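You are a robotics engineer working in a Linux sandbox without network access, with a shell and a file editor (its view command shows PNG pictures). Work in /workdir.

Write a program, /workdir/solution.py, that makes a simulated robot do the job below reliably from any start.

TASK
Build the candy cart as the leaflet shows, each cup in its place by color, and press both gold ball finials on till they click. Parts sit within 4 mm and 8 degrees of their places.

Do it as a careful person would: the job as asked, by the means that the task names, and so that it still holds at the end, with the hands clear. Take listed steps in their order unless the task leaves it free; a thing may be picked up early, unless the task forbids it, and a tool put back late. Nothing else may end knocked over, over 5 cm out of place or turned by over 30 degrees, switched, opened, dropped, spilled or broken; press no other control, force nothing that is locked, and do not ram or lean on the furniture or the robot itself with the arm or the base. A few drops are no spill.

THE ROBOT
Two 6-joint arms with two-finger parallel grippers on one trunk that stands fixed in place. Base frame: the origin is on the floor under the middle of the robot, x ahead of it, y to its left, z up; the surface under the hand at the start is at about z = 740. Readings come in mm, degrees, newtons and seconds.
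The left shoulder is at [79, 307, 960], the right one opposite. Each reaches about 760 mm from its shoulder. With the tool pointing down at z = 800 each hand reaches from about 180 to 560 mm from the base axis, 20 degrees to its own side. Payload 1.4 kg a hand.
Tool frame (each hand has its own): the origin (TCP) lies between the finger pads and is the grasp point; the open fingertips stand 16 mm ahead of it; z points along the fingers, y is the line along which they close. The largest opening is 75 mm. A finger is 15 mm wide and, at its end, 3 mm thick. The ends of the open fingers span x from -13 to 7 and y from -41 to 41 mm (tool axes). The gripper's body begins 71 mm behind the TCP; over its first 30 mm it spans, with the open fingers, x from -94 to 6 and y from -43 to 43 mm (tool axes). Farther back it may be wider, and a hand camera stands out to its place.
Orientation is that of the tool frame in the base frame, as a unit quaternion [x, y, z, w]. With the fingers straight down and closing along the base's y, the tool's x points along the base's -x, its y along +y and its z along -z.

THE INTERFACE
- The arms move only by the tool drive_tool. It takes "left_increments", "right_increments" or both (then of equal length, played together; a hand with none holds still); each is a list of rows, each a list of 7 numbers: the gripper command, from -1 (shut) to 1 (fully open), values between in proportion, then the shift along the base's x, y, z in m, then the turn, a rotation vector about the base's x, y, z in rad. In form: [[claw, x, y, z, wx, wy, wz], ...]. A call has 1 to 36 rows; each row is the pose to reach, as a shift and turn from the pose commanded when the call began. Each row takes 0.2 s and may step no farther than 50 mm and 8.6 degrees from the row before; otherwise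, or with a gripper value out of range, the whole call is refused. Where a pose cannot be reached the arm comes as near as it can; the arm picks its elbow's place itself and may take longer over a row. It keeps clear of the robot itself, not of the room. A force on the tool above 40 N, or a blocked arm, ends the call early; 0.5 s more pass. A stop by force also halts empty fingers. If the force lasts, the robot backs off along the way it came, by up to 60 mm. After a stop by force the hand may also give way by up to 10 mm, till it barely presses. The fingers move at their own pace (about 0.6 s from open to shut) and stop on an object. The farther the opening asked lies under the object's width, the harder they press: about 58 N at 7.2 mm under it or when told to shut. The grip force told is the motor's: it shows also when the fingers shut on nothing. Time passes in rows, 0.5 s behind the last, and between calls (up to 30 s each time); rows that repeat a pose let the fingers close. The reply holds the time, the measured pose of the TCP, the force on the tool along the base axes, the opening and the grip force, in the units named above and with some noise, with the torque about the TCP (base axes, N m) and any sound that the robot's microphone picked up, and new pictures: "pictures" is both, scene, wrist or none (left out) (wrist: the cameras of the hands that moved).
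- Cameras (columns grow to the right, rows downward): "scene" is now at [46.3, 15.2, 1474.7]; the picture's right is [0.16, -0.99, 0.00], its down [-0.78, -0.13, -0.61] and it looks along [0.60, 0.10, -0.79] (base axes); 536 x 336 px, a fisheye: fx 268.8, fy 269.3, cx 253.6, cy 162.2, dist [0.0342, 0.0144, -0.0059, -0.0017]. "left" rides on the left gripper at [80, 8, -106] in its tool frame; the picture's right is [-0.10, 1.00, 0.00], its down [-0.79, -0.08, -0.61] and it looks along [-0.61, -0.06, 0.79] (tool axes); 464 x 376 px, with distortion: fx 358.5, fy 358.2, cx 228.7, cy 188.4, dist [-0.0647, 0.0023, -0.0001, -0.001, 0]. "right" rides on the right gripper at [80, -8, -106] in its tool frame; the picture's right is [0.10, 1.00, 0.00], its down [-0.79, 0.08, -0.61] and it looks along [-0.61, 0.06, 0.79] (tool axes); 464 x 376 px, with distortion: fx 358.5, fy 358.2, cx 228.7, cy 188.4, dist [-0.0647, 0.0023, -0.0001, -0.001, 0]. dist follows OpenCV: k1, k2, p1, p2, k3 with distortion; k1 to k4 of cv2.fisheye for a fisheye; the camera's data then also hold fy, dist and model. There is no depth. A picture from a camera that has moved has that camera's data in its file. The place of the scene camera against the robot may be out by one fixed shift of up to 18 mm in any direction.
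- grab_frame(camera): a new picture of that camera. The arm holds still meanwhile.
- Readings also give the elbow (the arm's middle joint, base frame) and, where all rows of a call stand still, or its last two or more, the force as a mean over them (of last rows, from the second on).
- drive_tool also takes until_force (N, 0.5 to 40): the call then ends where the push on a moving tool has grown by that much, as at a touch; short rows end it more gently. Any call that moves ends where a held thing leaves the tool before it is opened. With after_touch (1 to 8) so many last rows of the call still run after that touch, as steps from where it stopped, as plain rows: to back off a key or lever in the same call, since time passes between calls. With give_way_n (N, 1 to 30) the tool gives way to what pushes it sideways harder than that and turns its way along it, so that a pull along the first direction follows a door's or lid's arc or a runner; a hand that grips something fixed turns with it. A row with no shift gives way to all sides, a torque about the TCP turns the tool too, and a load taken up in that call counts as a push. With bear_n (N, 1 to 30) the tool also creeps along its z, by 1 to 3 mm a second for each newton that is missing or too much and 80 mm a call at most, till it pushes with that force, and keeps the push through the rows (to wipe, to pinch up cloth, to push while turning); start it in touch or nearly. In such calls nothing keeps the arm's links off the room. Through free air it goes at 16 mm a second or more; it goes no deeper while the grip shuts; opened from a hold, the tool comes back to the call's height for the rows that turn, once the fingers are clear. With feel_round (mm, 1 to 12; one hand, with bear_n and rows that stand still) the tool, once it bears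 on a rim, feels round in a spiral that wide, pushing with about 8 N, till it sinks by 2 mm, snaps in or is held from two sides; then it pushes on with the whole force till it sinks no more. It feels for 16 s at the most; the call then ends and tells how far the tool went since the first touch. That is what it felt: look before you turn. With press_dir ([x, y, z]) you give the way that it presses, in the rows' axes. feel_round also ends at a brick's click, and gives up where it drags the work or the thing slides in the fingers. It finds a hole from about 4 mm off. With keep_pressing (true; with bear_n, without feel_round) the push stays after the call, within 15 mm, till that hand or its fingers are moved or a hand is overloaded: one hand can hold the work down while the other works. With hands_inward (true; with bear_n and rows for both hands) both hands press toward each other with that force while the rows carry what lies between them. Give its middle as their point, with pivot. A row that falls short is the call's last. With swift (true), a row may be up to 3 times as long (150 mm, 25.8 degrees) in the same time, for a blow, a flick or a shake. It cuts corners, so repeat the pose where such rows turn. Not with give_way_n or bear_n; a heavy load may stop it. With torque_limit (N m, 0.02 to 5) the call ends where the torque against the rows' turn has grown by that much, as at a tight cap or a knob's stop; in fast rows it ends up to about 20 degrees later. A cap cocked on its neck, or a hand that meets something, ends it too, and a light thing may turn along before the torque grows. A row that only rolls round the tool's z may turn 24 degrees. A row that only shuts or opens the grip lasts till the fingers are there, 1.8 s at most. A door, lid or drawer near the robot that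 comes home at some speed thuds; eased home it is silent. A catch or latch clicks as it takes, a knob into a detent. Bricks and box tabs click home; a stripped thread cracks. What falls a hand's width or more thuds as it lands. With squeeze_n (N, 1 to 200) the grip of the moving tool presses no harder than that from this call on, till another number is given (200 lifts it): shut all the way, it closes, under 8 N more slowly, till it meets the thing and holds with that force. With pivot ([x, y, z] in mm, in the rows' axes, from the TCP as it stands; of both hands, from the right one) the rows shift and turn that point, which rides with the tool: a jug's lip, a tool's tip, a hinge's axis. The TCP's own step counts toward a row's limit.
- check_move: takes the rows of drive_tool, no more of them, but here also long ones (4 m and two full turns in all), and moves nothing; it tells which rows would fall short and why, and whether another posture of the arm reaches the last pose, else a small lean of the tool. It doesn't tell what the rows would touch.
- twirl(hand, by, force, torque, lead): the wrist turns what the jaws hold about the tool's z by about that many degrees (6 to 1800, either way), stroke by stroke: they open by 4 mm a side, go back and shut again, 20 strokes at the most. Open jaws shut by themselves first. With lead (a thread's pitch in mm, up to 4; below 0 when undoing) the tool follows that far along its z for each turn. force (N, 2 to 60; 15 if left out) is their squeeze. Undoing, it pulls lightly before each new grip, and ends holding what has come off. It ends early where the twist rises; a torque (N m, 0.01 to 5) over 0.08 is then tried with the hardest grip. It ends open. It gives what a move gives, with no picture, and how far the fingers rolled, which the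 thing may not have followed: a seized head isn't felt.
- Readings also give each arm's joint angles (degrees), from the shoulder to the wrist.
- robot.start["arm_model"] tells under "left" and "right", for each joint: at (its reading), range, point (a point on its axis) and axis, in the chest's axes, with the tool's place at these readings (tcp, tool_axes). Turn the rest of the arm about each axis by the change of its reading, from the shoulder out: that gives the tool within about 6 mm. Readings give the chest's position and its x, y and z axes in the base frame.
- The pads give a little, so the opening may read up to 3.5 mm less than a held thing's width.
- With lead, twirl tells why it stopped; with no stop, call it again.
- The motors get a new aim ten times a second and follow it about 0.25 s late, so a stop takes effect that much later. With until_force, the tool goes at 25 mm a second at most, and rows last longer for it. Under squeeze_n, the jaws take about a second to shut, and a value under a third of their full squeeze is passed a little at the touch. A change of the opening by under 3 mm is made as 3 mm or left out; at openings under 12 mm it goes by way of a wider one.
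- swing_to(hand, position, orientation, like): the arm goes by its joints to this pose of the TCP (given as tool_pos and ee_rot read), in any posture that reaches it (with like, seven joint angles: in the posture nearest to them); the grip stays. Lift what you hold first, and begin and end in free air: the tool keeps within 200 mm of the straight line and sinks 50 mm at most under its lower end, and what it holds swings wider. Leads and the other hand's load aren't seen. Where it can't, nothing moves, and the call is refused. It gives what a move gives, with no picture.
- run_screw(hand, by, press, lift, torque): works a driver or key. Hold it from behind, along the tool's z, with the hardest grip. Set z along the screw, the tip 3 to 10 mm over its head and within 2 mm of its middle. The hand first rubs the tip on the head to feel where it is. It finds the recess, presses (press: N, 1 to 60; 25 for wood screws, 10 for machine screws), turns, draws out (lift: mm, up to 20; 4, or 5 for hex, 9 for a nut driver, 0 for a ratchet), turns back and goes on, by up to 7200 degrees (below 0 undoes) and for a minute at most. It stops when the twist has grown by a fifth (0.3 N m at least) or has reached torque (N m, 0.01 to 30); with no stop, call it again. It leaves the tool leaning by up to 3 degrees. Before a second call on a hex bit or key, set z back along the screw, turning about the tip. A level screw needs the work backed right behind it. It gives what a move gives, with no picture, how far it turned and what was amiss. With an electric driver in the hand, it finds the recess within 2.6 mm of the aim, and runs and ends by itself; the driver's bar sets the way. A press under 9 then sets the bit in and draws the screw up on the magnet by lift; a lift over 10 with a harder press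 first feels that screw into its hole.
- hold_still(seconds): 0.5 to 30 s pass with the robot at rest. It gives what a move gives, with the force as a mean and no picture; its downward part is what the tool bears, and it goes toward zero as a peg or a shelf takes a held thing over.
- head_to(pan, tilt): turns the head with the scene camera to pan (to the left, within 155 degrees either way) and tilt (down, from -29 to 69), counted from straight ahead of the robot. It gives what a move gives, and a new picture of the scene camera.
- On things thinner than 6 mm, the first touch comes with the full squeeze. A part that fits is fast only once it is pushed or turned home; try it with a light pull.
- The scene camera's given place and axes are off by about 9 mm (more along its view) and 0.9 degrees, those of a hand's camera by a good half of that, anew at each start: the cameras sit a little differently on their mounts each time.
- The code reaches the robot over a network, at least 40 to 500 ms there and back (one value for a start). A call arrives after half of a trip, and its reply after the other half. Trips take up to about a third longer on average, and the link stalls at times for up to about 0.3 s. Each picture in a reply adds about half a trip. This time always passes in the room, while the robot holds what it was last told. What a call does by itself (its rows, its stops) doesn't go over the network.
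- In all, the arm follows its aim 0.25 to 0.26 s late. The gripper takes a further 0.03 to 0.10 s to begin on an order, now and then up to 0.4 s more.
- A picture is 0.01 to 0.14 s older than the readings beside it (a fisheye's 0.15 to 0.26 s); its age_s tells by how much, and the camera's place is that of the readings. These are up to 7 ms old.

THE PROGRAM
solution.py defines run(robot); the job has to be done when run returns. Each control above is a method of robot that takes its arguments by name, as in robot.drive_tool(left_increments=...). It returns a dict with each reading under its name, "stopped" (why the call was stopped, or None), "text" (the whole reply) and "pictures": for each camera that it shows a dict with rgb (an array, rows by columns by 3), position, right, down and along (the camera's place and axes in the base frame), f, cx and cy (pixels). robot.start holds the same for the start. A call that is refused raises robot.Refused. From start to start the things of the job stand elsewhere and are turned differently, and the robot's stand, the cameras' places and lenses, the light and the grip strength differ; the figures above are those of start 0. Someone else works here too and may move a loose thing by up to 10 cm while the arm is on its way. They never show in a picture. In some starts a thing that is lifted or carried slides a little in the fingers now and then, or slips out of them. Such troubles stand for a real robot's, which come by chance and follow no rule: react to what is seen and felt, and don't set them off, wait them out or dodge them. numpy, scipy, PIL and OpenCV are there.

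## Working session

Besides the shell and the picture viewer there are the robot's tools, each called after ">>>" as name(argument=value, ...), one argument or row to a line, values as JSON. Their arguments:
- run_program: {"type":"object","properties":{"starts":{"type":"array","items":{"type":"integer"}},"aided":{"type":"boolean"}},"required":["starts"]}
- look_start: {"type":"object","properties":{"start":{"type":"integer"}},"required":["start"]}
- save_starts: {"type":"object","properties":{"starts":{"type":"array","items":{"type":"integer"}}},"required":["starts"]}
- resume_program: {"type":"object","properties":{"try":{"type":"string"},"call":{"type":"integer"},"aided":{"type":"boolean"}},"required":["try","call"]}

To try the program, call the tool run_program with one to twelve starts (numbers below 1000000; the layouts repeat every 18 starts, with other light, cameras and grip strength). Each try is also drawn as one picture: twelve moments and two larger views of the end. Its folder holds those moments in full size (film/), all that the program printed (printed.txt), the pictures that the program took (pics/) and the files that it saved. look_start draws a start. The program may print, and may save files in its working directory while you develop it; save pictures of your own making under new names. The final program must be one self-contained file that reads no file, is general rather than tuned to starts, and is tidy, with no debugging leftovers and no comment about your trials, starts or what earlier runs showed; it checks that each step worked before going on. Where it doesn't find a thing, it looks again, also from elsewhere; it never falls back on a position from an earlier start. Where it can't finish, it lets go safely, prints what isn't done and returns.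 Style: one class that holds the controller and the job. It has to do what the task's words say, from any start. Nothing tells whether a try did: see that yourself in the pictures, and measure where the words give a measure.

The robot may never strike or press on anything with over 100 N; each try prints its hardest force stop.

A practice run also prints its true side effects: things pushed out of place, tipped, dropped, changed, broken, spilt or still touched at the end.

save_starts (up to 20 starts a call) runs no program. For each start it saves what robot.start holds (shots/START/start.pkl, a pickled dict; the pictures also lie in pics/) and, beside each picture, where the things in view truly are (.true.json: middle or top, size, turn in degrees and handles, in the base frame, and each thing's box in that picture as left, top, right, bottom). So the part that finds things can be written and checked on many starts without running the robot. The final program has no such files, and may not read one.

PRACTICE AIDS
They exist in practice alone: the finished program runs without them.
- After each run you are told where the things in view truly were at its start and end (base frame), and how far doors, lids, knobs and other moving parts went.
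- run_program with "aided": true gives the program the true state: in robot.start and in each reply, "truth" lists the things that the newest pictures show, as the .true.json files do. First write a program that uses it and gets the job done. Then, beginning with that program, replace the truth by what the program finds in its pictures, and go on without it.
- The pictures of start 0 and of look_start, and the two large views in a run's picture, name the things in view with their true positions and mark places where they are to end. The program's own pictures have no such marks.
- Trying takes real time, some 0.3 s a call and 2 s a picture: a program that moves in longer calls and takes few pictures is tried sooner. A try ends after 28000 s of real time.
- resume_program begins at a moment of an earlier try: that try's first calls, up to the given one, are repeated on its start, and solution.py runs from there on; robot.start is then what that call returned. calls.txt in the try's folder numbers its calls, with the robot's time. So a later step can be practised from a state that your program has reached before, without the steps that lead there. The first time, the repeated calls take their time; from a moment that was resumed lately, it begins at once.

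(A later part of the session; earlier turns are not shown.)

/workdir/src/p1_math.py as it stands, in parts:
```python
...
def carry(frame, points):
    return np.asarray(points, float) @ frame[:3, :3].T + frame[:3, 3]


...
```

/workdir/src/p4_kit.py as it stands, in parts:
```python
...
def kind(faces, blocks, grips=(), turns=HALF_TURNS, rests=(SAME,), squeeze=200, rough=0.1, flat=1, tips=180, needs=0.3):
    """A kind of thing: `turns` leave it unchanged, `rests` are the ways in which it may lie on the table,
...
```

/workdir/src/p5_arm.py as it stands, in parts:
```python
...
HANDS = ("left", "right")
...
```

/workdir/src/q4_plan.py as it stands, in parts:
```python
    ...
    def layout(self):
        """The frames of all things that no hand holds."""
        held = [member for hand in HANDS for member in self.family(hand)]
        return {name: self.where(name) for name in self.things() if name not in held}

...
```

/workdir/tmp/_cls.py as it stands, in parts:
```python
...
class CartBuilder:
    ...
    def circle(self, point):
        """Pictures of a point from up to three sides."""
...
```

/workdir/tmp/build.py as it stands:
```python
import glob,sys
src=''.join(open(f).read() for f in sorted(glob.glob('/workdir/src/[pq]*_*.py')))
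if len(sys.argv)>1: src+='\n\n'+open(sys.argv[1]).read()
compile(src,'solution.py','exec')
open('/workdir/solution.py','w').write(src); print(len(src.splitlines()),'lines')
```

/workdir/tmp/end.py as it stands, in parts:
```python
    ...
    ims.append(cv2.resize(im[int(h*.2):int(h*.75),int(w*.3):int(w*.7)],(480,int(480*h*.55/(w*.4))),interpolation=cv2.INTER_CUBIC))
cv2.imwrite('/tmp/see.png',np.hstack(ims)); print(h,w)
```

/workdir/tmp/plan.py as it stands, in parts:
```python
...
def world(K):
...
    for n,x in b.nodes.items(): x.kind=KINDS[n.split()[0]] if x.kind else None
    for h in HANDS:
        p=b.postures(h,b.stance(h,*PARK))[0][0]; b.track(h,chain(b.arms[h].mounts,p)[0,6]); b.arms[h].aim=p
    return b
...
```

```bash
cd /workdir; cat src/q1_belief.py src/q2_move.py src/p5_arm.py
```

```text
# ---------------------------------------------------------------- the job

LINK_DOUBT = [spread(15, (0.3, 0.3, 0.7))] + [spread(0.3, (0.1, 0.1, offset)) for offset in (0.6, 0.8, 2, 2, 2.6)]
DROOP = (0, 0, -1.3, 1.5, 0, 0)
JOLT = spread(0.8, 0.15)
FLOOR = block(3000, 3000, TABLE - 100, TABLE - 1.5)
DETOUR, DEAD_END = 12.0, 60.0
LIFT, WIDE, LOOSE = 24.0, 14.0, 7.0
LARGE = ["leaflet", "rack", "deck", "canopy"]
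SMALL = ["stand", "cradle", "teal", "orange", "purple", *NAMES["ball"], *NAMES["pin"]]
PARK = (-60, 230, 990, 0)
SURVEY = {"left": [(-5, 260, 935, -15, 0, 0), (10, 365, 965, 0, -8, 20), (42, 380, 960, 0, 10, -15),
                   (66, 290, 935, -12, 0, 10), (33, 230, 935, -18, -8, -10)],
          "right": [(-25, 225, 935, -18, 0, 10), (-15, 370, 965, 0, -8, 20), (18, 400, 950, 2, 0, -20),
                    (48, 380, 960, 0, 10, 10), (62, 260, 935, -15, 0, 10), (22, 200, 935, -20, 0, -20)]}
AWAY = shift(z=5000)
LAG = np.array([0.26, 0.68, 0.55, 0.33, 0.42, 0.35])
SCATTER = np.array([0.07, 0.07, 0.1, 0.1, 0.05, 0.1])
STIFFNESS = np.array([80, 80, 80, 12, 12, 12]) * 1000.0


class CartBuilder:
    """Builds the cart.

    Links, cameras and things are nodes of one tree, whose frames a Kalman filter keeps up to date
    from the pictures. So each look both finds things and calibrates the arm that took it.
    """

    def __init__(self, robot):
        self.robot, self.nodes, self.cov = robot, {}, np.zeros((0, 0))
        self.seats, self.ways, self.doubted, self.lost = {}, {}, set(), {}
        self.clicked, self.sited, self.troubles, self.random = set(), False, 0, np.random.default_rng(0)
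        self.arms = {hand: make_arm(robot.start, hand) for hand in HANDS}
        for hand, arm in self.arms.items():
            for k, doubt in enumerate(LINK_DOUBT):
                self.add((hand, k), (hand, k - 1) if k else None, arm.mounts[k] @ turn(Z, DROOP[k]), doubt)
            self.add(hand, (hand, 5), arm.mounts[6], JOLT)
            arm.camera = inv(read_tool(robot.start, hand)) @ make_view(robot.start["pictures"][hand]).frame
            self.add((hand, "camera"), hand, arm.camera, spread((3, 3, 6.5), 0.5))
            arm.posture, arm.aim, arm.opening, arm.lag, arm.sag = arm.start, arm.start, 75.0, LAG, np.zeros(6)
            truest = shift(arm.foot[0] + 380, arm.foot[1], 915) @ DOWN
            self.track(hand, truest)
            self.correct(hand, None, shift(2, 0, -1) @ truest, spread(1.5, 90))
        self.add("beam", None, SAME, spread(0, 0), KINDS["beam"])
        self.note(robot.start)

    # ------------------------------------------------------------ where things are

    def add(self, name, parent, frame, doubt, kind=None):
        """Enters a node, or starts it afresh."""
        slot = self.nodes[name].slot if name in self.nodes else slice(len(self.cov), len(self.cov) + 6)
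        self.cov = np.pad(self.cov, (0, max(slot.stop - len(self.cov), 0)))
        self.cov[slot], self.cov[:, slot] = 0, 0
        self.cov[slot, slot] = doubt
        self.nodes[name] = SimpleNamespace(parent=parent, frame=frame, spin=SAME, slot=slot, kind=kind)

    def things(self):
        return [name for name, node in self.nodes.items() if node.kind]

    def lineage(self, name):
        """The nodes from the room down to this one, each with its frame in the base."""
        if name is None:
            return []
        node = self.nodes[name]
        line = self.lineage(node.parent)
        return line + [(node, (line[-1][1] @ line[-1][0].spin if line else SAME) @ node.frame)]

    def where(self, name, reference=None):
        frame = SAME if name is None else self.lineage(name)[-1][1]
        return frame if reference is None else inv(self.where(reference)) @ frame

    def sensitivity(self, name, reference):
        """How steps of all nodes move one node against another."""
        rows, back = np.zeros((6, len(self.cov))), inv(self.where(name))
        for sign, end in ((1, name), (-1, reference)):
            for node, frame in self.lineage(end):
                rows[:, node.slot] += sign * adjoint(back @ frame)
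        return rows

    def doubt(self, name, reference):
        rows = self.sensitivity(name, reference)
        return rows @ self.cov @ rows.T

    def loosen(self, name, doubt):
        self.cov[self.nodes[name].slot, self.nodes[name].slot] += doubt

    def correct(self, name, reference, frame, noise, left=0.0):
        """Takes in a node's measured frame against another; `left` is the doubt that the measurement left over."""
        before = self.doubt(name, reference) + noise
        gain = self.cov @ self.sensitivity(name, reference).T @ inv(before)
        steps = gain @ step_between(self.where(name, reference), frame)
        self.cov -= gain @ (before - left) @ gain.T
        self.cov = (self.cov + self.cov.T) / 2
        for node in self.nodes.values():
            node.frame = moved(node.frame, steps[node.slot])

    def hand_to(self, name, parent):
        """From now on the thing goes with this parent."""
        node, change = self.nodes[name], np.eye(len(self.cov))
        change[node.slot] = self.sensitivity(name, parent)
        node.frame, node.parent = self.where(name, parent), parent
        self.cov = change @ self.cov @ change.T

    def track(self, hand, tool):
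        """Takes in a reading of the tool's frame. What the calibration misses changes as the arm moves."""
        arm, node = self.arms[hand], self.nodes[hand]
        posture = solve(arm, arm.mounts, tool)[0][0]
        kept = np.exp(-norm(posture - arm.posture) / 60)
        node.frame = moved(arm.mounts[6], kept * step_between(arm.mounts[6], node.frame))
        self.cov[node.slot] *= kept
        self.cov[:, node.slot] *= kept
        self.loosen(hand, (1 - kept ** 2) * JOLT)
        arm.posture = posture
        for k, angle in enumerate(posture):
            self.nodes[hand, k].spin = turn(Z, angle)

    def note(self, reply):
        for hand, arm in self.arms.items():
            self.track(hand, read_tool(reply, hand))
            arm.width = reply[hand + "_width"]
        return reply

    def mounts(self, hand):
        return [self.nodes[hand, k].frame for k in range(6)] + [self.nodes[hand].frame]

    def postures(self, hand, tools):
        return solve(self.arms[hand], self.mounts(hand), tools)

    # ------------------------------------------------------------ moving an arm

    def divide(self, hand, postures, mm, degrees):
        """The postures after the first, with more between them so that no step is longer than given."""
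        tools, fine = chain(self.arms[hand].mounts, postures)[:, 6], []
        for k, (a, b) in enumerate(zip(postures, postures[1:])):
            far, turned = gap(tools[k], tools[k + 1])
            count = int(np.ceil(max(far / mm, turned / degrees, np.abs(b - a).max() / degrees, 0.1)))
            fine += list(np.linspace(a, b, count + 1)[1:])
        return fine

    def send(self, hand, aims, **options):
        """Commands joint angles row by row. Returns the last reply, and whether the arm was held up."""
        arm = self.arms[hand]
        aims = self.divide(hand, [arm.aim] + self.divide(hand, [arm.aim] + list(aims), 46, 8), 49, 8.5)
        for first in range(0, len(aims), 36):
            start, *tools = chain(arm.mounts, [arm.aim] + aims[first:first + 36])[:, 6]
            rows = [[arm.opening / 37.5 - 1, *(tool - start)[:3, 3] / 1000, *turn_vector(tool @ inv(start))] for tool in tools]
            reply = self.note(self.robot.drive_tool(**{hand + "_increments": rows}, pictures="none", **options))
            reply["halted"] = reply["stopped"] or any("out of reach" in key for key in reply)
            arm.aim = arm.posture if reply["halted"] else aims[first:first + 36][-1]
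            if reply["halted"]:
                break
        return reply

    def follow(self, hand, postures, pace=40.0, learn=0.3, **options):
        """Runs through postures. Each joint that moves is commanded ahead by as much as its friction makes it lag;
        the others are left to their friction. How far they end from their aims is learnt at the given rate."""
        arm = self.arms[hand]
        last, side, run, aims = arm.posture, np.zeros(6), np.zeros(6), []
        for posture in self.divide(hand, [arm.posture] + list(postures), pace, min(7, pace / 4)):
            step = np.where(np.abs(posture - last) > 0.05, posture - last, 0)
            side, run = np.where(step != 0, np.sign(step), side), np.where(step * run < 0, step, run + step)
            if not aims:
                aims.append(last + arm.sag + 0.6 * side * arm.lag)
            last = last + step
            aims.append(last + arm.sag + side * arm.lag)
        reply = self.send(hand, aims, **options)
        if not reply["halted"]:
            short = learn * np.clip(last - arm.posture, -2, 2)
            arm.sag = arm.sag + short * np.where(side != 0, 1, 0.5)
            arm.lag = arm.lag + 0.25 * short * side * (np.abs(run) > 1)
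        return reply

    def glide(self, hand, tools, pace, learn=0.3):
        """Takes the tool through frames in straight lines."""
        frames, last = [], self.where(hand)
        for tool in np.reshape(tools, (-1, 4, 4)):
            step = step_between(last, tool)
            frames += [moved(last, part * step) for part in np.linspace(0, 1, int(norm(step[:3]) / 12) + 2)[1:]]
            last = tool
        postures, room = self.postures(hand, frames)
        self.expect(room.min() > -3, f"the {hand} arm can't reach")
        return self.follow(hand, np.clip(postures, *(self.arms[hand].limits + [0.3, -0.3]).T), pace, learn)

    def slopes(self, hand, point):
        """How a point on the tool shifts and turns with each joint, per radian."""
        frames = chain(self.mounts(hand), self.arms[hand].posture)[0]
        axes = frames[:6, :3, 2]
        return np.c_[np.cross(axes, carry(frames[6], point) - frames[:6, :3, 3]), axes].T

    def nudge(self, hand, tool, point, along, play, span=20):
        """Moves as few joints as will do, till a point on the tool is within `play` of where that tool frame
        would have it. A miss along the given direction counts less; a turn about it counts `span` mm a radian."""
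        arm, axial = self.arms[hand], np.outer(along, along)
        weights = block_diag(np.eye(3) - 0.7 * axial, 20 * np.eye(3) + (span - 20) * axial)
        for _ in range(4):
            now = self.where(hand)
            miss = weights @ np.r_[carry(tool, point) - carry(now, point), turn_vector(tool @ inv(now))]
            if norm(miss) < play:
                break
            room = np.minimum(arm.posture - arm.limits[:, 0], arm.limits[:, 1] - arm.posture)
            plans = []
            for used in itertools.product((0, 1), repeat=6):
                slopes = np.radians(weights @ self.slopes(hand, point)) * used
                step = np.clip(np.linalg.solve(slopes.T @ slopes + 0.01 * np.eye(6), slopes.T @ miss), -room - 0.3, room + 0.3)
                plans.append((norm(slopes @ step - miss) ** 2 + norm(slopes * SCATTER) ** 2 + 9 * (not any(used)), step))
            self.follow(hand, [arm.posture + 0.9 * min(plans, key=lambda plan: plan[0])[1]], learn=0.35)

    def set_fingers(self, hand, opening, squeeze=200):
        arm = self.arms[hand]
        arm.opening = float(np.clip(opening, 0, 75))
        return self.send(hand, [arm.aim] * (4 if opening else 8), squeeze_n=squeeze)

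# ---------------------------------------------------------------- the arms

HANDS = ("left", "right")
OTHER = {"left": "right", "right": "left"}
JOINTS = [0, 1, 3, 4, 5, 6]
FAR, HOVER = 60.0, 10.0


def read_tool(reply, hand):
    return pose(reply[hand + "_tool_pos"], Rotation.from_quat(reply[hand + "_ee_rot"]).as_matrix())


def chain(mounts, postures):
    """The frames of the six links and of the tool, for each row of joint angles."""
    frames, frame = [], SAME
    for mount, angles in zip(mounts, np.radians(np.atleast_2d(postures)).T):
        spin = np.tile(SAME, (len(angles), 1, 1))
        spin[:, 0, 0] = spin[:, 1, 1] = np.cos(angles)
        spin[:, 1, 0], spin[:, 0, 1] = np.sin(angles), -np.sin(angles)
        frame = frame @ mount @ spin
        frames.append(frame)
    return np.stack(frames + [frame @ mounts[6]], 1)


def bends(arm, tools):
    """The six angles by which an arm of the drawn size is bent when its tool is at these frames."""
    wrist = tools[:, :3, :3] @ arm.wrist + tools[:, :3, 3] - arm.foot
    swing = np.arctan2(wrist[:, 1], wrist[:, 0])
    outward = np.c_[np.cos(swing), np.sin(swing), np.zeros(len(swing))]
    across, along = tools[:, :3, 0], tools[:, :3, 2]
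    pitch = np.arctan2((along * outward).sum(1), -along[:, 2])
    side = np.arcsin(np.clip(outward[:, 0] * along[:, 1] - outward[:, 1] * along[:, 0], -1, 1))
    inward = -np.cos(pitch)[:, None] * outward - np.sin(pitch)[:, None] * Z
    roll = np.arctan2((across * np.cross(along, inward)).sum(1), (across * inward).sum(1))
    offset, upper, fore, link = arm.lengths
    out, up = norm(wrist[:, :2], axis=1) - offset - link * np.sin(pitch), wrist[:, 2] + link * np.cos(pitch)
    span = np.hypot(out, up)
    elbow = np.arccos(np.clip((upper ** 2 + fore ** 2 - span ** 2) / (2 * upper * fore), -1, 1))
    shoulder = np.arctan2(up, out) + np.arccos(np.clip((upper ** 2 + span ** 2 - fore ** 2) / (2 * upper * span), -1, 1))
    return np.degrees(np.c_[swing, shoulder, elbow, pitch - shoulder - elbow, side, roll])


def solve(arm, mounts, tools):
    """Joint angles for these tool frames, and how many degrees they keep from the joints' ends (below 0: out of reach)."""
    aims = tools = np.reshape(tools, (-1, 4, 4))
    middle = arm.limits.mean(1)
    for _ in range(4):
        postures = wrap(arm.start + arm.signs * (bends(arm, aims) - arm.bent) - middle) + middle
        miss = inv(chain(mounts, postures)[:, 6]) @ tools
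        aims = aims @ miss
    room = np.minimum(postures - arm.limits[:, 0], arm.limits[:, 1] - postures).min(1)
    return postures, np.where(norm(miss[:, :3, 3], axis=1) < 1, room, -99)


def make_arm(start, hand):
    """An arm's chain of mounts, and balls that enclose it as (link, place on the link, radius)."""
    model, chest = start["arm_model"][hand], pose(start["chest position"], np.transpose(start["chest axes"]))
    posture, points = np.array(model["at"])[JOINTS], carry(chest, model["point"])[JOINTS]
    axes = unit(np.array(model["axis"])[JOINTS] @ chest[:3, :3].T)
    tool = chest @ pose(model["tcp"], Rotation.from_matrix(np.transpose(model["tool_axes"])).as_matrix())
    links = [pose(point) @ aligning(Z, axis) for point, axis in zip(points, axes)]
    mounts = [inv(a) @ b @ turn(Z, -angle) for a, b, angle in zip([SAME] + links, links + [tool], [*posture, 0])]
    _, shoulder, elbow, knuckle, motor, housing = points
    wrist, foot = housing + axes[5] * (axes[5] @ (motor - housing)), np.r_[points[0, :2], shoulder[2]]
    arm = SimpleNamespace(mounts=mounts, start=posture, limits=np.array(model["range"])[JOINTS], foot=foot,
                          wrist=carry(inv(tool), wrist), lengths=norm(np.diff([foot, shoulder, elbow, knuckle, wrist], axis=0), axis=1))
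    arm.bent = bends(arm, tool[None])[0]
    arm.signs = np.sign(np.diag(wrap(bends(arm, chain(mounts, posture + np.eye(6))[:, 6]) - arm.bent)))
    rise = np.cross(unit(knuckle - elbow), axes[2])
    balls = [(1, shoulder + part * (elbow - shoulder), 46) for part in np.linspace(0, 1, 6)]
    balls += [(2, elbow + part * (knuckle - elbow) + 60 * (1 - part) * rise, 46) for part in np.linspace(0, 1, 7)]
    balls += [(3, wrist + 1.3 * (motor - wrist), 42), (3, (knuckle + motor) / 2, 42), (3, wrist, 40)]
    arm.balls = [(link, carry(inv(links[link]), point), radius) for link, point, radius in balls]
    return arm


@functools.cache
def gripper_balls(opening):
    """Balls that enclose the gripper and its camera, with points over the fingers: their places and their radii."""
    balls = [(x, y, -80, 22) for x in (-76, -44, -12) for y in (-32, 0, 32)]
    balls += [(x, side * (opening / 2 + 10), -68, 17) for x in (-78, -55, -32, -9) for side in (-1, 1)]
    balls += [(-44, 0, -135, 36), (-44, 0, -108, 36), (5, 0, -128, 14), (30, 0, -124, 14), (55, 0, -120, 15), (86, 0, -114, 27)]
    sections = finger_sections(opening)[::-1]
    for z in (15.3, 14, 10, 5, 0, -6, -12, -19, -27, -36, -46, -58):
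        corners = np.array([[np.interp(-z, -sections[:, 0, 2], values) for values in corner.T] for corner in sections.transpose(1, 0, 2)])
        count = int(np.ceil((corners[1, 0] - corners[0, 0]) / 9)) + 1
        points = np.vstack([np.linspace(corners[2], corners[3], count), np.linspace(corners[0], corners[1], count)[::2]])
        balls += [(x, side * y, z, 0) for x, y, z in points for side in (-1, 1)]
    return np.array(balls)[:, :3], np.array(balls)[:, 3]


def grip_stations(shape, frame, out):
    """Tool frames by grip and turn for a thing at a frame: on it, drawn back from it, and with it moved by `out`."""
    tools = frame @ shape.turns[None] @ np.array([grip.frame for grip in shape.grips])[:, None]
    backs = np.array([[shift(z=-part * (grip.depth + HOVER)) for part in (0, 0.35, 1)] for grip in shape.grips])
    lifts = np.array([pose(part * out) for part in (0.5, 1)])
    return np.concatenate([tools[:, :, None] @ backs[:, None], lifts @ tools[:, :, None]], 2)


def penalty(margin):
    """The cost of keeping only so many mm or degrees from a limit."""
    return np.where(margin > 1, 4 / np.maximum(margin, 1), np.inf)


def crowding(shape, frame, stations, blocks, play, wanted=True):
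    """The cost of how near the gripper, opened by `play`, comes to blocks at the stations of each grip and turn."""
    costs, own = np.full(stations.shape[:2], np.inf), [(frame @ place, size) for place, size in shape.blocks]
    for width in {grip.width for grip in shape.grips}:
        chosen = np.isinf(costs) & wanted & np.array([grip.width == width for grip in shape.grips])[:, None]
        places, radii = gripper_balls(round(min(width + play, 75)))
        points = carry_all(stations[chosen].reshape(-1, 4, 4), places)
        touching = clearance(points, radii, own).reshape(-1, 5)[:, :3].min(1) < 1
        costs[chosen] = penalty(clearance(points, radii, blocks).reshape(-1, 5).min(1) * ~touching)
    return costs


def clearance(points, radii, blocks):
    """For each row of balls, the least distance to any block (FAR at the most)."""
    flat, sizes = points.reshape(-1, 3), np.broadcast_to(radii, points.shape[:2]).ravel()
    least, low, high = np.full(len(flat), FAR), flat.T - sizes - FAR / 2, flat.T + sizes + FAR / 2
    lowest, highest = low.min(1, initial=1e9), high.max(1, initial=-1e9)
    for frame, (a, b, c, corner, puff) in blocks:
        extent = np.abs(frame[:3, :3]) @ [a + corner, b + corner, c] + puff
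        first, last = frame[:3, 3] - extent, frame[:3, 3] + extent
        if (first < highest).all() and (last > lowest).all():
            near = np.flatnonzero((low[2] < last[2]) & (high[1] > first[1]) & (low[1] < last[1]))
            near = near[(high[0, near] > first[0]) & (low[0, near] < last[0])]
            x, y, z = (np.abs((flat[near] - frame[:3, 3]) @ frame[:3, :3]) - [a, b, c]).T
            side = np.hypot(np.maximum(x, 0), np.maximum(y, 0)) + np.minimum(np.maximum(x, y), 0) - corner
            distance = np.hypot(np.maximum(side, 0), np.maximum(z, 0)) + np.minimum(np.maximum(side, z), 0)
            least[near] = np.minimum(least[near], distance - puff - sizes[near])
    return least.reshape(points.shape[:2]).min(1)
```

```bash
cd /workdir; cat src/q3_look.py; cat tmp/plan.py; cat tmp/dry.py
```

```text
    # ------------------------------------------------------------ looking

    def snap(self, camera):
        view = make_view(self.robot.grab_frame(camera=camera)["pictures"][camera])
        view.camera = (camera, "camera")
        if camera in HANDS:
            self.track(camera, view.frame @ inv(self.arms[camera].camera))
            view.valid[int(project(view, carry(self.where(camera, view.camera), SLIDER))[1]):] = False
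        elif view.camera not in self.nodes or gap(view.frame, self.where(view.camera))[1] > 5:
            self.add(view.camera, None, view.frame, spread(9, 0.8))
        view.postures = {hand: arm.posture for hand, arm in self.arms.items()}
        return view

    def recall(self, views):
        """Goes through earlier pictures, with the arms as they stood for each."""
        now = {hand: arm.posture for hand, arm in self.arms.items()}
        for view in [*views, None]:
            for hand, posture in (view.postures if view else now).items():
                self.track(hand, chain(self.arms[hand].mounts, posture)[0, 6])
            if view:
                yield view

    def family(self, name):
        """A thing and all things that go with it."""
        return [name] + [member for other in self.things() if self.nodes[other].parent == name for member in self.family(other)]

    def bodies(self, names, reference):
        bodies = []
        for name in names:
            frame = self.where(name, reference)
            if name in HANDS:
                bodies += [(FINGERS[side], frame @ shift(y=side * self.arms[name].width / 2)) for side in FINGERS]
            else:
                bodies.append((self.nodes[name].kind.mesh, frame))
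        return bodies

    def shape(self, name):
        return GRIPPER if name in HANDS else self.nodes[name].kind

    def in_view(self, view, name):
        shape = self.shape(name)
        centre = carry(self.where(name, view.camera), shape.middle)
        return (np.abs(centre[:2]) < centre[2] * view.size / (2 * view.f) + 1.3 * shape.radius).all()

    def scenery(self, view, skip=()):
        """A drawing of what the picture should show, without the skipped things. The arms only hide what is behind them."""
        names = [name for name in (*self.things(), *HANDS) if name not in skip and self.in_view(view, name)]
        drawn = render(view, self.bodies(names, view.camera))
        drawn.names = [name for name in names for _ in range(2 if name in HANDS else 1)]
        for hand in HANDS:
            for point, radius in self.balls(hand):
                point = carry(inv(self.where(view.camera)), point)
                if radius and point[2] > radius + 15:
                    disc = np.zeros(view.valid.shape, np.uint8)
                    cv2.circle(disc, project(view, point).astype(int).tolist(), int(view.f * radius / point[2]), 1, -1)
                    np.maximum(drawn.near, disc / np.float32(point[2] - radius / 2), out=drawn.near)
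        return drawn

    def match(self, view, name, slack=0.0):
        """Fits a thing to a picture. `slack` is doubt to be added for the try."""
        shape, guess = self.shape(name), self.where(name, view.camera)
        centre = carry(guess, shape.middle)
        ray, pixel = guess[:3, :3].T @ unit(centre), norm(centre) / view.f
        size = min(shape.radius, 120) / pixel
        noise = spread(np.hypot(shape.rough, 0.25 * pixel), np.degrees((0.3 + shape.rough / pixel / 2) / size))
        noise[:3, :3] += np.outer(ray, ray) * (np.hypot(0.5, shape.rough / pixel / 2) * norm(centre) / size) ** 2
        cov = self.doubt(name, view.camera) + noise + slack
        search = min(2.5 * np.sqrt(np.trace(cov[:3, :3]) - ray @ cov[:3, :3] @ ray) / pixel, 60)
        twist = cov[3:, 3:] @ ray / np.sqrt(ray @ cov[3:, 3:] @ ray)
        names = self.family(name) if search > 8 and name not in HANDS else [name]
        parts, behind = self.bodies(names, name), self.scenery(view, names)
        starts = [guess @ turn(k * twist) for k in ((0, -1.2, 1.2) if norm(twist) * size > 4 else (0,))]
        result = max((fit(view, parts, guess, cov, behind, search * (search > 2.5), start) for start in starts), key=merit)
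        if search > 8 and result.count:
            result = fit(view, parts, guess, cov, behind, 3, result.frame)
        result.noise, result.needed = noise, max(shape.needs, np.interp(search, (8, 30), (0.3, 0.42)))
        return result

    def observe(self, view, name, slack=0.0):
        """Takes in where a picture shows a thing. True: it was found; False: it is missing; None: the picture can't tell."""
        result = self.match(view, name, slack)
        if result.count < 20:
            return None
        if merit(result) < result.needed:
            return False
        self.loosen(name, slack)
        self.correct(name, view.camera, result.frame, result.noise, result.cov)
        return True

    def shown(self, view):
        """The things that the picture should show, the largest first."""
        drawn = self.scenery(view)
        owners = np.searchsorted(drawn.firsts, drawn.face[drawn.face > 0], "right") - 1
        areas = np.bincount(owners, minlength=len(drawn.names))
        return [drawn.names[k] for k in np.argsort(-areas) if areas[k] > 60 and drawn.names[k] not in (*HANDS, "beam")]

    def take_in(self, view, skip=()):
        """Takes in all that a picture shows, and notes what it lacks."""
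        for name in self.shown(view):
            if name not in skip:
                self.tally(name, self.observe(view, name))
        return view

    def tally(self, name, seen):
        if seen is not None:
            (self.doubted.discard if seen else self.doubted.add)(name)
        return seen

    def rate(self, name, views):
        """The share of a thing's edges that pictures show where it is thought to be, and its fit to each picture."""
        fits = [(self.match(view, name), view) for view in self.recall(views) if self.in_view(view, name)]
        return sum(merit(result) * result.count for result, _ in fits) / (sum(result.count for result, _ in fits) + 3), fits

    def find(self, name, views, area=WORKPLACE, needed=0.38):
        """Searches pictures for a thing that lies loose. If no new place fits better than the old, that one is kept."""
        node, cov, names = self.nodes[name], self.cov.copy(), self.family(name)
        shape, places = node.kind, []
        sights = [make_sight(view, self.where(view.camera), self.scenery(view, names)) for view in self.recall(views)]
        for rest in shape.rests:
            upright = [turned for turned in rest @ shape.turns @ inv(rest) if turned[2, 2] > 0.999]
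            bodies = [(mesh, rest @ frame) for mesh, frame in self.bodies(names, name)]
            period = 360 / len(upright) if len(upright) < 3 else 1
            places += [(score, frame @ rest) for score, frame in sweep(sights, bodies, shape.radius, period, area)]
        before, tried = self.rate(name, views)[0], []
        for score, frame in places:
            if score > max(0.15, 0.65 * max(score for score, _ in places)):
                self.lay(name, frame)
                tried.append((*self.rate(name, views), score, frame))
        edges, fits, _, frame = max(tried, key=lambda place: place[0] + place[2] / 2, default=[0] * 4)
        if edges < max(needed, before + 0.05):
            self.nodes[name], self.cov = node, cov
            return before > 0.35
        self.lay(name, frame, 30, 20)
        self.seats.pop(name, None)
        fits.sort(key=lambda pair: -pair[0].count * (merit(pair[0]) - 0.3))
        for view in self.recall(view for _, view in fits):
            if view is fits[0][1]:
                self.correct(name, view.camera, fits[0][0].frame, fits[0][0].noise, fits[0][0].cov)
            else:
                self.observe(view, name)
        return True

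    def flat_doubt(self, frame, mm, degrees):
        """The doubt of a thing at a frame that may have slid and turned on a level top."""
        level = adjoint(pose(rotation=frame[:3, :3].T))
        return level @ spread((mm, mm, 0.1), (0.05, 0.05, degrees)) @ level.T

    def lay(self, name, frame, mm=4, degrees=4):
        """Takes a thing to lie on the table, at about this frame."""
        self.add(name, None, frame, self.flat_doubt(frame, mm, degrees), KINDS[name.split()[0]])

    def look(self, camera, *names):
        """Takes a picture in, the named things first. Returns what it tells of each of these."""
        self.latest, seen = self.snap(camera), []
        for name in names:
            found = self.observe(self.latest, name)
            if found is False:
                found = self.observe(self.latest, name, self.leeway(name))
            seen.append(self.tally(name, found))
        self.take_in(self.latest, names)
        return seen

    def leeway(self, name):
        """How far a thing may have slid unnoticed: in the fingers, on the table, or in its seat."""
        parent = self.nodes[name].parent
        if parent in HANDS:
            change = adjoint(self.where(parent, name))
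            return change @ spread((4, 0.3, 4), (2, 8, 2)) @ change.T
        return spread(3, 4) if parent else self.flat_doubt(self.where(name), 8, 4)

    def recheck(self):
        """Searches for the things that the last pictures lacked. Tells whether one of them was found elsewhere."""
        names = [name for name in self.layout() if name in self.doubted and self.nodes[name].kind.grips]
        views, before = [self.latest, self.snap("scene")] if names else [], self.layout()
        for name in names:
            edges, fits = self.rate(name, views)
            if edges < self.nodes[name].kind.needs + 0.05 and sum(result.count for result, _ in fits) > 40:
                self.find(name, views, around(self.where(name)), 0.48)
        self.doubted.clear()
        return any(gap(frame, self.where(name))[0] > 10 for name, frame in before.items() if name in names)

    def stance(self, hand, swing, reach, height, tilt, lean=0, roll=0):
        """A tool frame, given from the arm's foot and mirrored for the right arm."""
        side = 1 if hand == "left" else -1
        return (shift(*self.arms[hand].foot[:2]) @ turn(Z, -side * swing) @ shift(reach, 0, height)
                @ turn(X, side * lean) @ turn(Y, -tilt) @ DOWN @ turn(Z, side * roll))

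    def park(self, hand):
        self.go(hand, self.stance(hand, *PARK))

    def scan(self):
        """Pictures of the whole table from both hands. Each search that fails shifts the viewpoints."""
        views = []
        for hand in HANDS:
            self.set_fingers(hand, 75)
            for stance in SURVEY[hand]:
                with contextlib.suppress(RuntimeError):
                    self.go(hand, self.stance(hand, *stance + self.random.normal(0, (5, 15, 0, 4, 3, 10)) * min(self.troubles, 1)))
                    views.append(self.snap(hand))
                    self.observe(views[-1], hand)
            self.park(hand)
        return views

    def survey(self):
        """Looks over the table with all three cameras, and finds the kit."""
        for hand in HANDS:
            self.park(hand)
        self.note(self.robot.head_to(pan=0, tilt=55))
        views = [self.snap("scene")] + self.scan()
        for name in LARGE + SMALL:
            self.lay(name, AWAY)
        for name, (holder, frame) in PACKED.items():
            self.add(name, holder, frame, spread(0.7, (1, 13 if "wheel" in name else 0.5, 0.5)), KINDS[name.split()[0]])
        for name in LARGE:
            self.find(name, views[:1])
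        for view in self.recall(views[1:]):
            self.take_in(view)
        self.lost = {name: None for name in LARGE[1:] + SMALL if not self.find(name, views)}
        self.table = table_outline(make_sight(views[0], self.where(views[0].camera), self.scenery(views[0])))
        self.doubted.clear()

    def circle(self, point):
        """Pictures of a point from up to three sides."""
        views, taken = [], []
        for hand in sorted(HANDS, key=lambda hand: abs(self.arms[hand].foot[1] - point[1])):
            for _, azimuth, tool in self.viewpoints(hand, point, (210, 270), (50, 65)):
                if len(views) < 3 and all(abs(wrap(azimuth - other)) > 50 for other in taken):
                    taken.append(azimuth)
                    with contextlib.suppress(RuntimeError):
                        self.go(hand, tool)
                        views.append(self.take_in(self.snap(hand), self.lost))
            self.park(hand)
        return views

    def search(self, name):
        """Looks for a thing that isn't where it was thought to be: near there first, then all over the table."""
        last = self.lost[name]
        for hand in HANDS:
            self.park(hand)
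        views = [self.take_in(self.snap("scene"), self.lost)]
        if last is not None:
            views += self.circle(np.r_[last[:2, 3], TABLE + 30])
        if last is None or not (self.find_held(name, views) or self.find(name, views, around(last))):
            views += [self.take_in(view, self.lost) for view in self.recall(self.scan())]
            self.expect(self.find(name, views), f"the {name} is nowhere to be seen")
        del self.lost[name]

    def find_held(self, name, views):
        """Looks for a part in the empty holders and seats that take its kind."""
        part, node, cov = name.split()[0], self.nodes[name], self.cov.copy()
        places = [(place.base, place.frame) for place in LEAFLET.get(part, ())]
        for base, frame in places + [PACKED[other] for other in NAMES.get(part, ()) if other in PACKED]:
            if all(gap(frame, self.where(other, base))[0] > 15 for other in NAMES[part] if other != name):
                self.add(name, base, frame, spread(2, (3, 13 if part == "wheel" else 3, 3)), node.kind)
                if self.rate(name, views)[0] > 0.48 and any([self.observe(view, name) for view in self.recall(views)]):
                    return True
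        self.nodes[name], self.cov = node, cov
        return False

from dev import *
def world(K):
    b=CartBuilder.__new__(CartBuilder); b.nodes,b.cov,b.table=pickle.load(open(f'/workdir/tmp/w{K}.pkl','rb'))
    st=pickle.load(open(f'/workdir/shots/{K}/start.pkl','rb')); a=CartBuilder(type('R',(),{'start':st})); b.__dict__={**a.__dict__,**b.__dict__}
    for n,x in b.nodes.items(): x.kind=KINDS[n.split()[0]] if x.kind else None
    for h in HANDS:
        p=b.postures(h,b.stance(h,*PARK))[0][0]; b.track(h,chain(b.arms[h].mounts,p)[0,6]); b.arms[h].aim=p
    return b
if __name__=='__main__':
  for K in sys.argv[1:]:
    b=world(K); t=time.time(); site=b.choose_site(); L=b.layout(); out=[]
    if site is not None: w=b.best_way('deck',site,LIFT*Z,L); L['deck']=site; out.append(f'deck {w.hand[0]}{w.cost:.0f}')
    for part,seats in LEAFLET.items():
        for name,place in b.pairing(NAMES[part],seats,L)[1]:
            base=L[place.base]; w=b.best_way(name,base@place.frame,base[:3,:3]@place.out,L)
            if w.cost>3.5:
                tk=[np.isfinite(b.options(h,name,L[name],LIFT*Z,L,WIDE)).any() for h in HANDS]; lv=[np.isfinite(b.options(h,name,base@place.frame,base[:3,:3]@place.out,L,LOOSE)).any() for h in HANDS]
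                out.append(f"{name} {w.cost:.0f}"+(f" at {L[name][:2,3].round()} z{L[name][2,2]:.0f} take {np.array(tk)*1} leave {np.array(lv)*1}" if w.cost>10 else ''))
            L[name]=base@place.frame
    print(K,f'{time.time()-t:.0f}s',None if site is None else (site[:2,3],round(heading(site))),'; '.join(out),flush=True)
"""dry run on the mock with the surveyed belief, no pictures"""
import sys,pickle,os,time,numpy as np
from mock import Mock
S={}; exec(compile(open('/workdir/solution.py').read(),'/workdir/solution.py','exec'),S); globals().update(S)
D=f'/tmp/dry'; os.makedirs(D,exist_ok=True); os.chdir(D)
class Dry(Dev):
    def save(s,t): pass
    def expect(s,c,t):
        if not c and not hasattr(s,'saved'): s.saved=1; Dev.save(s,f'/tmp/trouble{K}')
        if not c and s.troubles>0: raise Stop
        super().expect(c,t)
    def look(s,c,*n): return [True]*len(n)
    def survey(s):
        nodes,s.cov,s.table=pickle.load(open(f'/workdir/tmp/w{K}.pkl','rb')); s.nodes=nodes
        for n,x in s.nodes.items(): x.kind=KINDS[n.split()[0]] if x.kind else None
        s.note(s.robot.r.reply())
        for h in HANDS: s.arms[h].lag=s.arms[h].lag*0; s.park(h)
    def holds(s,way): return True
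    def seek(s,way,place,start,end,size,phase=0): return super().seek(way,place,start,max(end,0),size,phase)
    def press(s,way,place): s.seek(way,place,5,0,0); s.clicked.add(way.name); return True
    def note(s,r):
        for h in HANDS:
            if r[h+'_width']<1: r[h+'_width']=s.ways[h].grip.width if h in s.ways else 6
        return super().note(r)
S['Dev']=Dry; S['CFG']={}
for K in sys.argv[1:]:
    os.makedirs(f"{D}/{K}",exist_ok=True); os.chdir(f"{D}/{K}"); open("dbg.txt","w").close(); m=Mock(S,pickle.load(open(f'/workdir/shots/{K}/start.pkl','rb'))); run(m); t=open('dbg.txt').read()
    print(K,m.calls,m.rows,' '.join(l.split('put ')[1].split(' x')[0].replace(' deck','').replace(' canopy','').replace(' ','') for l in t.splitlines() if '** put' in l),[l for l in t.splitlines() if '!!' in l][:3],[l[-50:] for l in t.splitlines() if 'watch' in l],t[-500:] if 'Error' in t else t.splitlines()[-1],flush=True)
```

```bash
cd /workdir; ls shots/2 shots/2/pics; cat tmp/dev.py; cat tmp/mock.py; cat tmp/rep.py; cat tmp/ed.py; ls runs
```

```text
shots/2:
pics
start.pkl

shots/2/pics:
000_left.json
000_left.png
000_left.true.json
000_right.json
000_right.png
000_right.true.json
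000_scene.json
000_scene.png
000_scene.true.json
import sys,pickle,glob,json,time,os
for _f in sorted(glob.glob('/workdir/src/p*_*.py')): exec(compile(open(_f).read(),_f,'exec'))
open('/workdir/tmp/_cls.py','w').write(''.join(open(f).read() for f in sorted(glob.glob('/workdir/src/q*_*.py')))); exec(compile(open('/workdir/tmp/_cls.py').read(),'/workdir/tmp/_cls.py','exec'))
np.set_printoptions(precision=2,suppress=True,linewidth=170)
def load(run):
    return pickle.load(open(glob.glob(f'/workdir/runs/{run}*/log.pkl')[0],'rb'))
_c={}
def pics(run):
    if run not in _c:
        st,log=load(run); _c[run]=[r for r in log if r.get('pictures')]
    return _c[run]
def V(run,k,cam=None):
    r=pics(run)[k]; cam=cam or list(r['pictures'])[0]
    v=make_view(r['pictures'][cam]); v.reply=r; v.cam=cam
    if cam!='scene':
        v.tool=pose(r[cam+'_tool_pos'],Rotation.from_quat(r[cam+'_ee_rot']).as_matrix()); v.width=r[cam+'_width']
    return v
def grid(ims,out,cols):
    h=max(i.shape[0] for i in ims); w=max(i.shape[1] for i in ims)
    rows=(len(ims)+cols-1)//cols
    M=np.zeros((rows*h,cols*w,3),np.uint8)
    for k,i in enumerate(ims):
        M[k//cols*h:k//cols*h+i.shape[0],k%cols*w:k%cols*w+i.shape[1]]=i
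    cv2.imwrite(out,M)
def bright(im,g=0.75):
    return (255*np.clip(im/np.percentile(im,99.7),0,1)**g).astype(np.uint8)
def rectify(v,frame,x0,x1,y0,y1,sc=4,step=10,cam=None):
    """plane z=0 of frame (world)"""
    xs=np.arange(x0,x1,1/sc); ys=np.arange(y1,y0,-1/sc)
    P=np.stack([*np.meshgrid(xs,ys),np.zeros((len(ys),len(xs)))],-1)
    uv=project(v,carry((inv(v.frame)@frame) if cam is None else cam@frame,P)).astype(np.float32)
    im=np.ascontiguousarray(bright(cv2.remap(v.image,uv,None,cv2.INTER_CUBIC))[...,::-1])
    for x in range(int(np.ceil(x0/step))*step,int(x1),step):
        for y in range(int(np.ceil(y0/step))*step,int(y1),step):
            c=(int((x-x0)*sc),int((y1-y)*sc)); cv2.circle(im,c,1,(255,0,0) if x and y else (0,0,255),-1)
        if x%(2*step)==0: cv2.putText(im,str(x),(int((x-x0)*sc)-10,12),0,0.4,(0,255,255),1)
    for y in range(int(np.ceil(y0/step))*step,int(y1),step):
        if y%(2*step)==0: cv2.putText(im,str(y),(0,int((y1-y)*sc)+4),0,0.4,(0,255,255),1)
    return im
def overlay(v,bodies,behind=None,sc=2,crop=None,flip=True,text='',spacing=3):
    e=visible_edges(v,bodies,render(v,bodies,behind),spacing)
    im=np.ascontiguousarray(cv2.resize(bright(v.image),None,fx=sc,fy=sc,interpolation=cv2.INTER_CUBIC)[...,::-1])
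    uv=project(v,e.spots)
    if len(uv):
        pl,stg=edge_peaks(v,e,3); hit=(stg*np.exp(-0.5*pl**2)).max(1)
        for p,h in zip(uv,hit):
            cv2.circle(im,tuple(np.round(((p+0.5)*sc-0.5)*16).astype(int)),12,(255,255,0) if h>0.35 else (0,0,255),-1,cv2.LINE_AA,4)
        if crop is not None:
            lo=np.maximum(uv.min(0)-crop,0)*sc; hi=(uv.max(0)+crop)*sc
            im=im[int(lo[1]):int(hi[1]),int(lo[0]):int(hi[0])]
    if flip and getattr(v,'cam','')!='scene': im=im[::-1,::-1]
    im=np.ascontiguousarray(im)
    cv2.putText(im,text,(3,14),0,0.5,(0,255,255),1)
    return im
def darkmask(v,thr=0.30):
    """hide fingers: big dark component touching the bottom"""
    g=cv2.GaussianBlur(v.image,(0,0),1.5); lum=g.mean(2); sat=(g.max(2)-g.min(2))
    m=((lum<thr*np.percentile(lum,90)+12)&(sat<0.2*lum+4)).astype(np.uint8)
    m=cv2.morphologyEx(m,cv2.MORPH_OPEN,np.ones((7,7))); m[-50:]=1; m[:120]=0
    n,l=cv2.connectedComponents(m); m=(l==l[-1,200]).astype(np.uint8)
    v.valid=v.valid&~(cv2.dilate(m,np.ones((9,9)))>0)
    return v
def refine(build,P,free,obs,iters=5,sig=3.0,verbose=True):
    """obs: list of dict(view, frame(cam), behind, cov). build(P)->mesh or list of meshes"""
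    P=dict(P); P0=dict(P)
    for it in range(iters):
        ms=build(P); ms=ms if isinstance(ms,list) else [ms]
        D=[]
        for k in free:
            Q=dict(P); Q[k]+=0.02; m2=build(Q); m2=m2 if isinstance(m2,list) else [m2]
            assert all(len(a.points)==len(b.points) for a,b in zip(ms,m2)),k
            D.append([(b.points-a.points)/0.02 for a,b in zip(ms,m2)])
        n=len(free); H=np.eye(n)/sig**2; g=np.array([P0[k]-P[k] for k in free])/sig**2; back=[]; sc=[]
        for o in obs:
            v=o['view']; mi=o.get('mesh',0); m=ms[mi]; o.setdefault('guess',o['frame']); S=inv(o.get('cov',spread(20,6)))
            r=fit(v,[(m,np.eye(4))],o['frame'],o.get('cov',spread(20,6)),o.get('behind')); o['frame']=r.frame; sc.append(r.score)
            b=[(m,o['frame'])]; e=visible_edges(v,b,render(v,b,o.get('behind')),2.0)
            if len(e.spots)<8: back.append(None); continue
            pl,stg=edge_peaks(v,e,4); miss,w=match_weights(pl,stg,2.0 if it<iters-2 else 1.0)
            Jp=edge_jacobian(v,o['frame'],carry(inv(o['frame']),e.spots),e.normals)
            en=m.ends[e.edges]
            Jd=np.array([((d[mi][en[:,0]]*(1-e.part[:,None])+d[mi][en[:,1]]*e.part[:,None])*Jp[:,:3]).sum(1) for d in D]).T
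            A=(Jp.T*w)@Jp+S; Bm=(Jp.T*w)@Jd; a=(Jp.T*w)@miss+S@step_between(o['frame'],o['guess'])
            H+=(Jd.T*w)@Jd-Bm.T@inv(A)@Bm; g+=(Jd.T*w)@miss-Bm.T@inv(A)@a; back.append((A,Bm,a))
        d=np.linalg.solve(H,g)
        for k,x in zip(free,d): P[k]+=x
        for o,bk in zip(obs,back):
            if bk: o['frame']=moved(o['frame'],np.linalg.solve(bk[0],bk[2]-bk[1]@d))
    if verbose:
        print('scores',np.round(sc,2)); print(' '.join(f'{k}={P[k]:.2f}({s:.2f})' for k,s in zip(free,np.sqrt(np.diag(inv(H))))))
    return P
UPX=turn(X,90)   # outline (x,z), thickness along -y
UPY=turn(Z,90)@turn(X,90)  # outline (y,z), thickness along x
"""kinematic mock of the robot, no pictures"""
import pickle,sys,numpy as np
class Refused(Exception): pass
class Mock:
    Refused=Refused
    def __init__(s,S,start):
        s.S=S; s.start=start; s.arms={h:S['make_arm'](start,h) for h in S['HANDS']}
        s.T={h:S['chain'](a.mounts,a.start)[0,6] for h,a in s.arms.items()}; s.w={h:75. for h in s.T}; s.calls=0; s.rows=0
    def reply(s):
        r={'stopped':None,'text':'','pictures':{},'t':s.rows*.2}
        for h,T in s.T.items():
            r[h+'_tool_pos']=T[:3,3].copy(); r[h+'_ee_rot']=s.S['Rotation'].from_matrix(T[:3,:3]).as_quat(); r[h+'_width']=s.w[h]; r[h+'_ft_force']=[0,0,0]; r[h+'_mean force']=[0,0,0]
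        s.calls+=1; return r
    def drive_tool(s,left_increments=None,right_increments=None,**k):
        for h,rows in (('left',left_increments),('right',right_increments)):
            if rows is None: continue
            assert 1<=len(rows)<=36; T0=s.T[h]; s.rows+=len(rows)
            for row in rows:
                assert -1<=row[0]<=1
                T=s.S['turn'](np.array(row[4:]))@T0; T[:3,3]=T0[:3,3]+np.array(row[1:4])*1000
                d,a=s.S['gap'](s.T[h],T); assert d<=50 and a<=8.6,(d,a)
                s.T[h]=T; s.w[h]=(row[0]+1)*37.5
        return s.reply()
    def head_to(s,**k): return s.reply()
    def grab_frame(s,**k): return {'pictures':{},'stopped':None,'text':''}
    def hold_still(s,**k): return s.reply()
if __name__=='__main__':
    S={}; exec(compile(open('/workdir/solution.py').read(),'/workdir/solution.py','exec'),S)
    for k in sys.argv[1:]:
        m=Mock(S,pickle.load(open(f'/workdir/shots/{k}/start.pkl','rb'))); S['run'](m); print(k,m.calls,m.rows)
import sys,glob,re
for d in sorted(glob.glob(f'/workdir/runs/{sys.argv[1]}*')):
    try: L=open(d+'/dbg.txt').read().splitlines()
    except: continue
    out=[]
    for l in L:
        if '** put' in l:
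            m=re.search(r'put (\w+) ?\d? (\w) (\w+) x(\d+) \[(.*)\]',l); v=[float(x) for x in m[5].split()]
            out.append(f"{m[1][:3]}{'' if m[3] in('deck','canopy') else '>'+m[3][:2]}{m[4] if m[4]!='1' else ''}"+(f"({m[5].strip()})" if (max(map(abs,v[:3]))>2 or v[3]>4) and m[3]!='None' else ''))
        elif '!!' in l:
            l=re.sub(r'\s+',' ',l).replace('!! ','').replace('; the commanded pose is now the measured one','')
            out.append('click' if 'click' in l and 'None' in l else '\n   '+l[:170]+'\n  ')
        elif '** real' in l: out.append(l.split('**')[1])
    print(d.split('/')[-1],' '.join(out))
def sub(f,a,b):
    f='/workdir/'+f; s=open(f).read(); assert s.count(a)==1,(f,a,s.count(a)); open(f,'w').write(s.replace(a,b))
def between(f,a,b,new):
    f='/workdir/'+f; s=open(f).read(); i=s.index(a); j=s.index(b,i) if b else len(s); open(f,'w').write(s[:i]+new+s[j:])
002_start1
003_start0
004_start0
005_start4
006_start4
007_start4
008_start4
009_start1
010_start1
011_start1
012_start1
013_start1
016_start0
016_start1
016_start2
016_start3
016_start4
016_start5
016_start6
016_start7
016_start8
017_start10
017_start11
017_start12
017_start13
017_start14
017_start15
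017_start16
017_start17
017_start9
018_start1
019_start1
020_start1
021_start1
022_start1
023_start1
024_start1
025_start1
026_start1
027_start19
027_start20
027_start21
```

```bash
cd /workdir/tmp; cat > top.py <<'EOF'
"""top view of a belief"""
from plan import *
def top(b,L=None,title=''):
    L=L or b.layout(); s=0.55; im=np.full((380,520,3),255,np.uint8)
    px=lambda p:(int(260-p[1]*s),int(380-(p[0]-100)*s))
    for n,T in sorted(L.items(),key=lambda kv:kv[1][2,3]):
        if n in('beam',): continue
        pts=carry(T,b.nodes[n].kind.hull); h=cv2.convexHull(np.array([px(p) for p in pts])); 
        col={'deck':(0,120,200),'canopy':(200,0,200),'pin':(0,0,255),'ball':(0,160,0)}.get(n.split()[0],(90,90,90))
        cv2.polylines(im,[h],True,col,1); 
        if n.split()[0] in('pin','ball','teal','orange','purple','handle','board','deck','canopy'): cv2.putText(im,n[:2],px(T[:3,3]),0,0.35,col,1)
    for a,c,d in b.table:
        ys=np.array([-500,500.]); 
        if abs(a)>.5: cv2.line(im,px((-(c*ys[0]+d)/a,ys[0])),px((-(c*ys[1]+d)/a,ys[1])),(200,200,0),1)
    for h in HANDS: cv2.circle(im,px(b.arms[h].foot),4,(0,0,0),-1)
    cv2.putText(im,title,(5,15),0,0.5,(0,0,0),1)
    return im
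if __name__=='__main__':
    ims=[top(world(K),title=K) for K in sys.argv[1:]]
    while len(ims)%3: ims.append(ims[0]*0)
    cv2.imwrite('/tmp/see.png',np.vstack([np.hstack(ims[i:i+3]) for i in range(0,len(ims),3)]))
EOF
python3 build.py x_dev.py; OMP_NUM_THREADS=1 python3 top.py 2 8 9 10 14 15 12 16 0
```

```text
1960 lines
```

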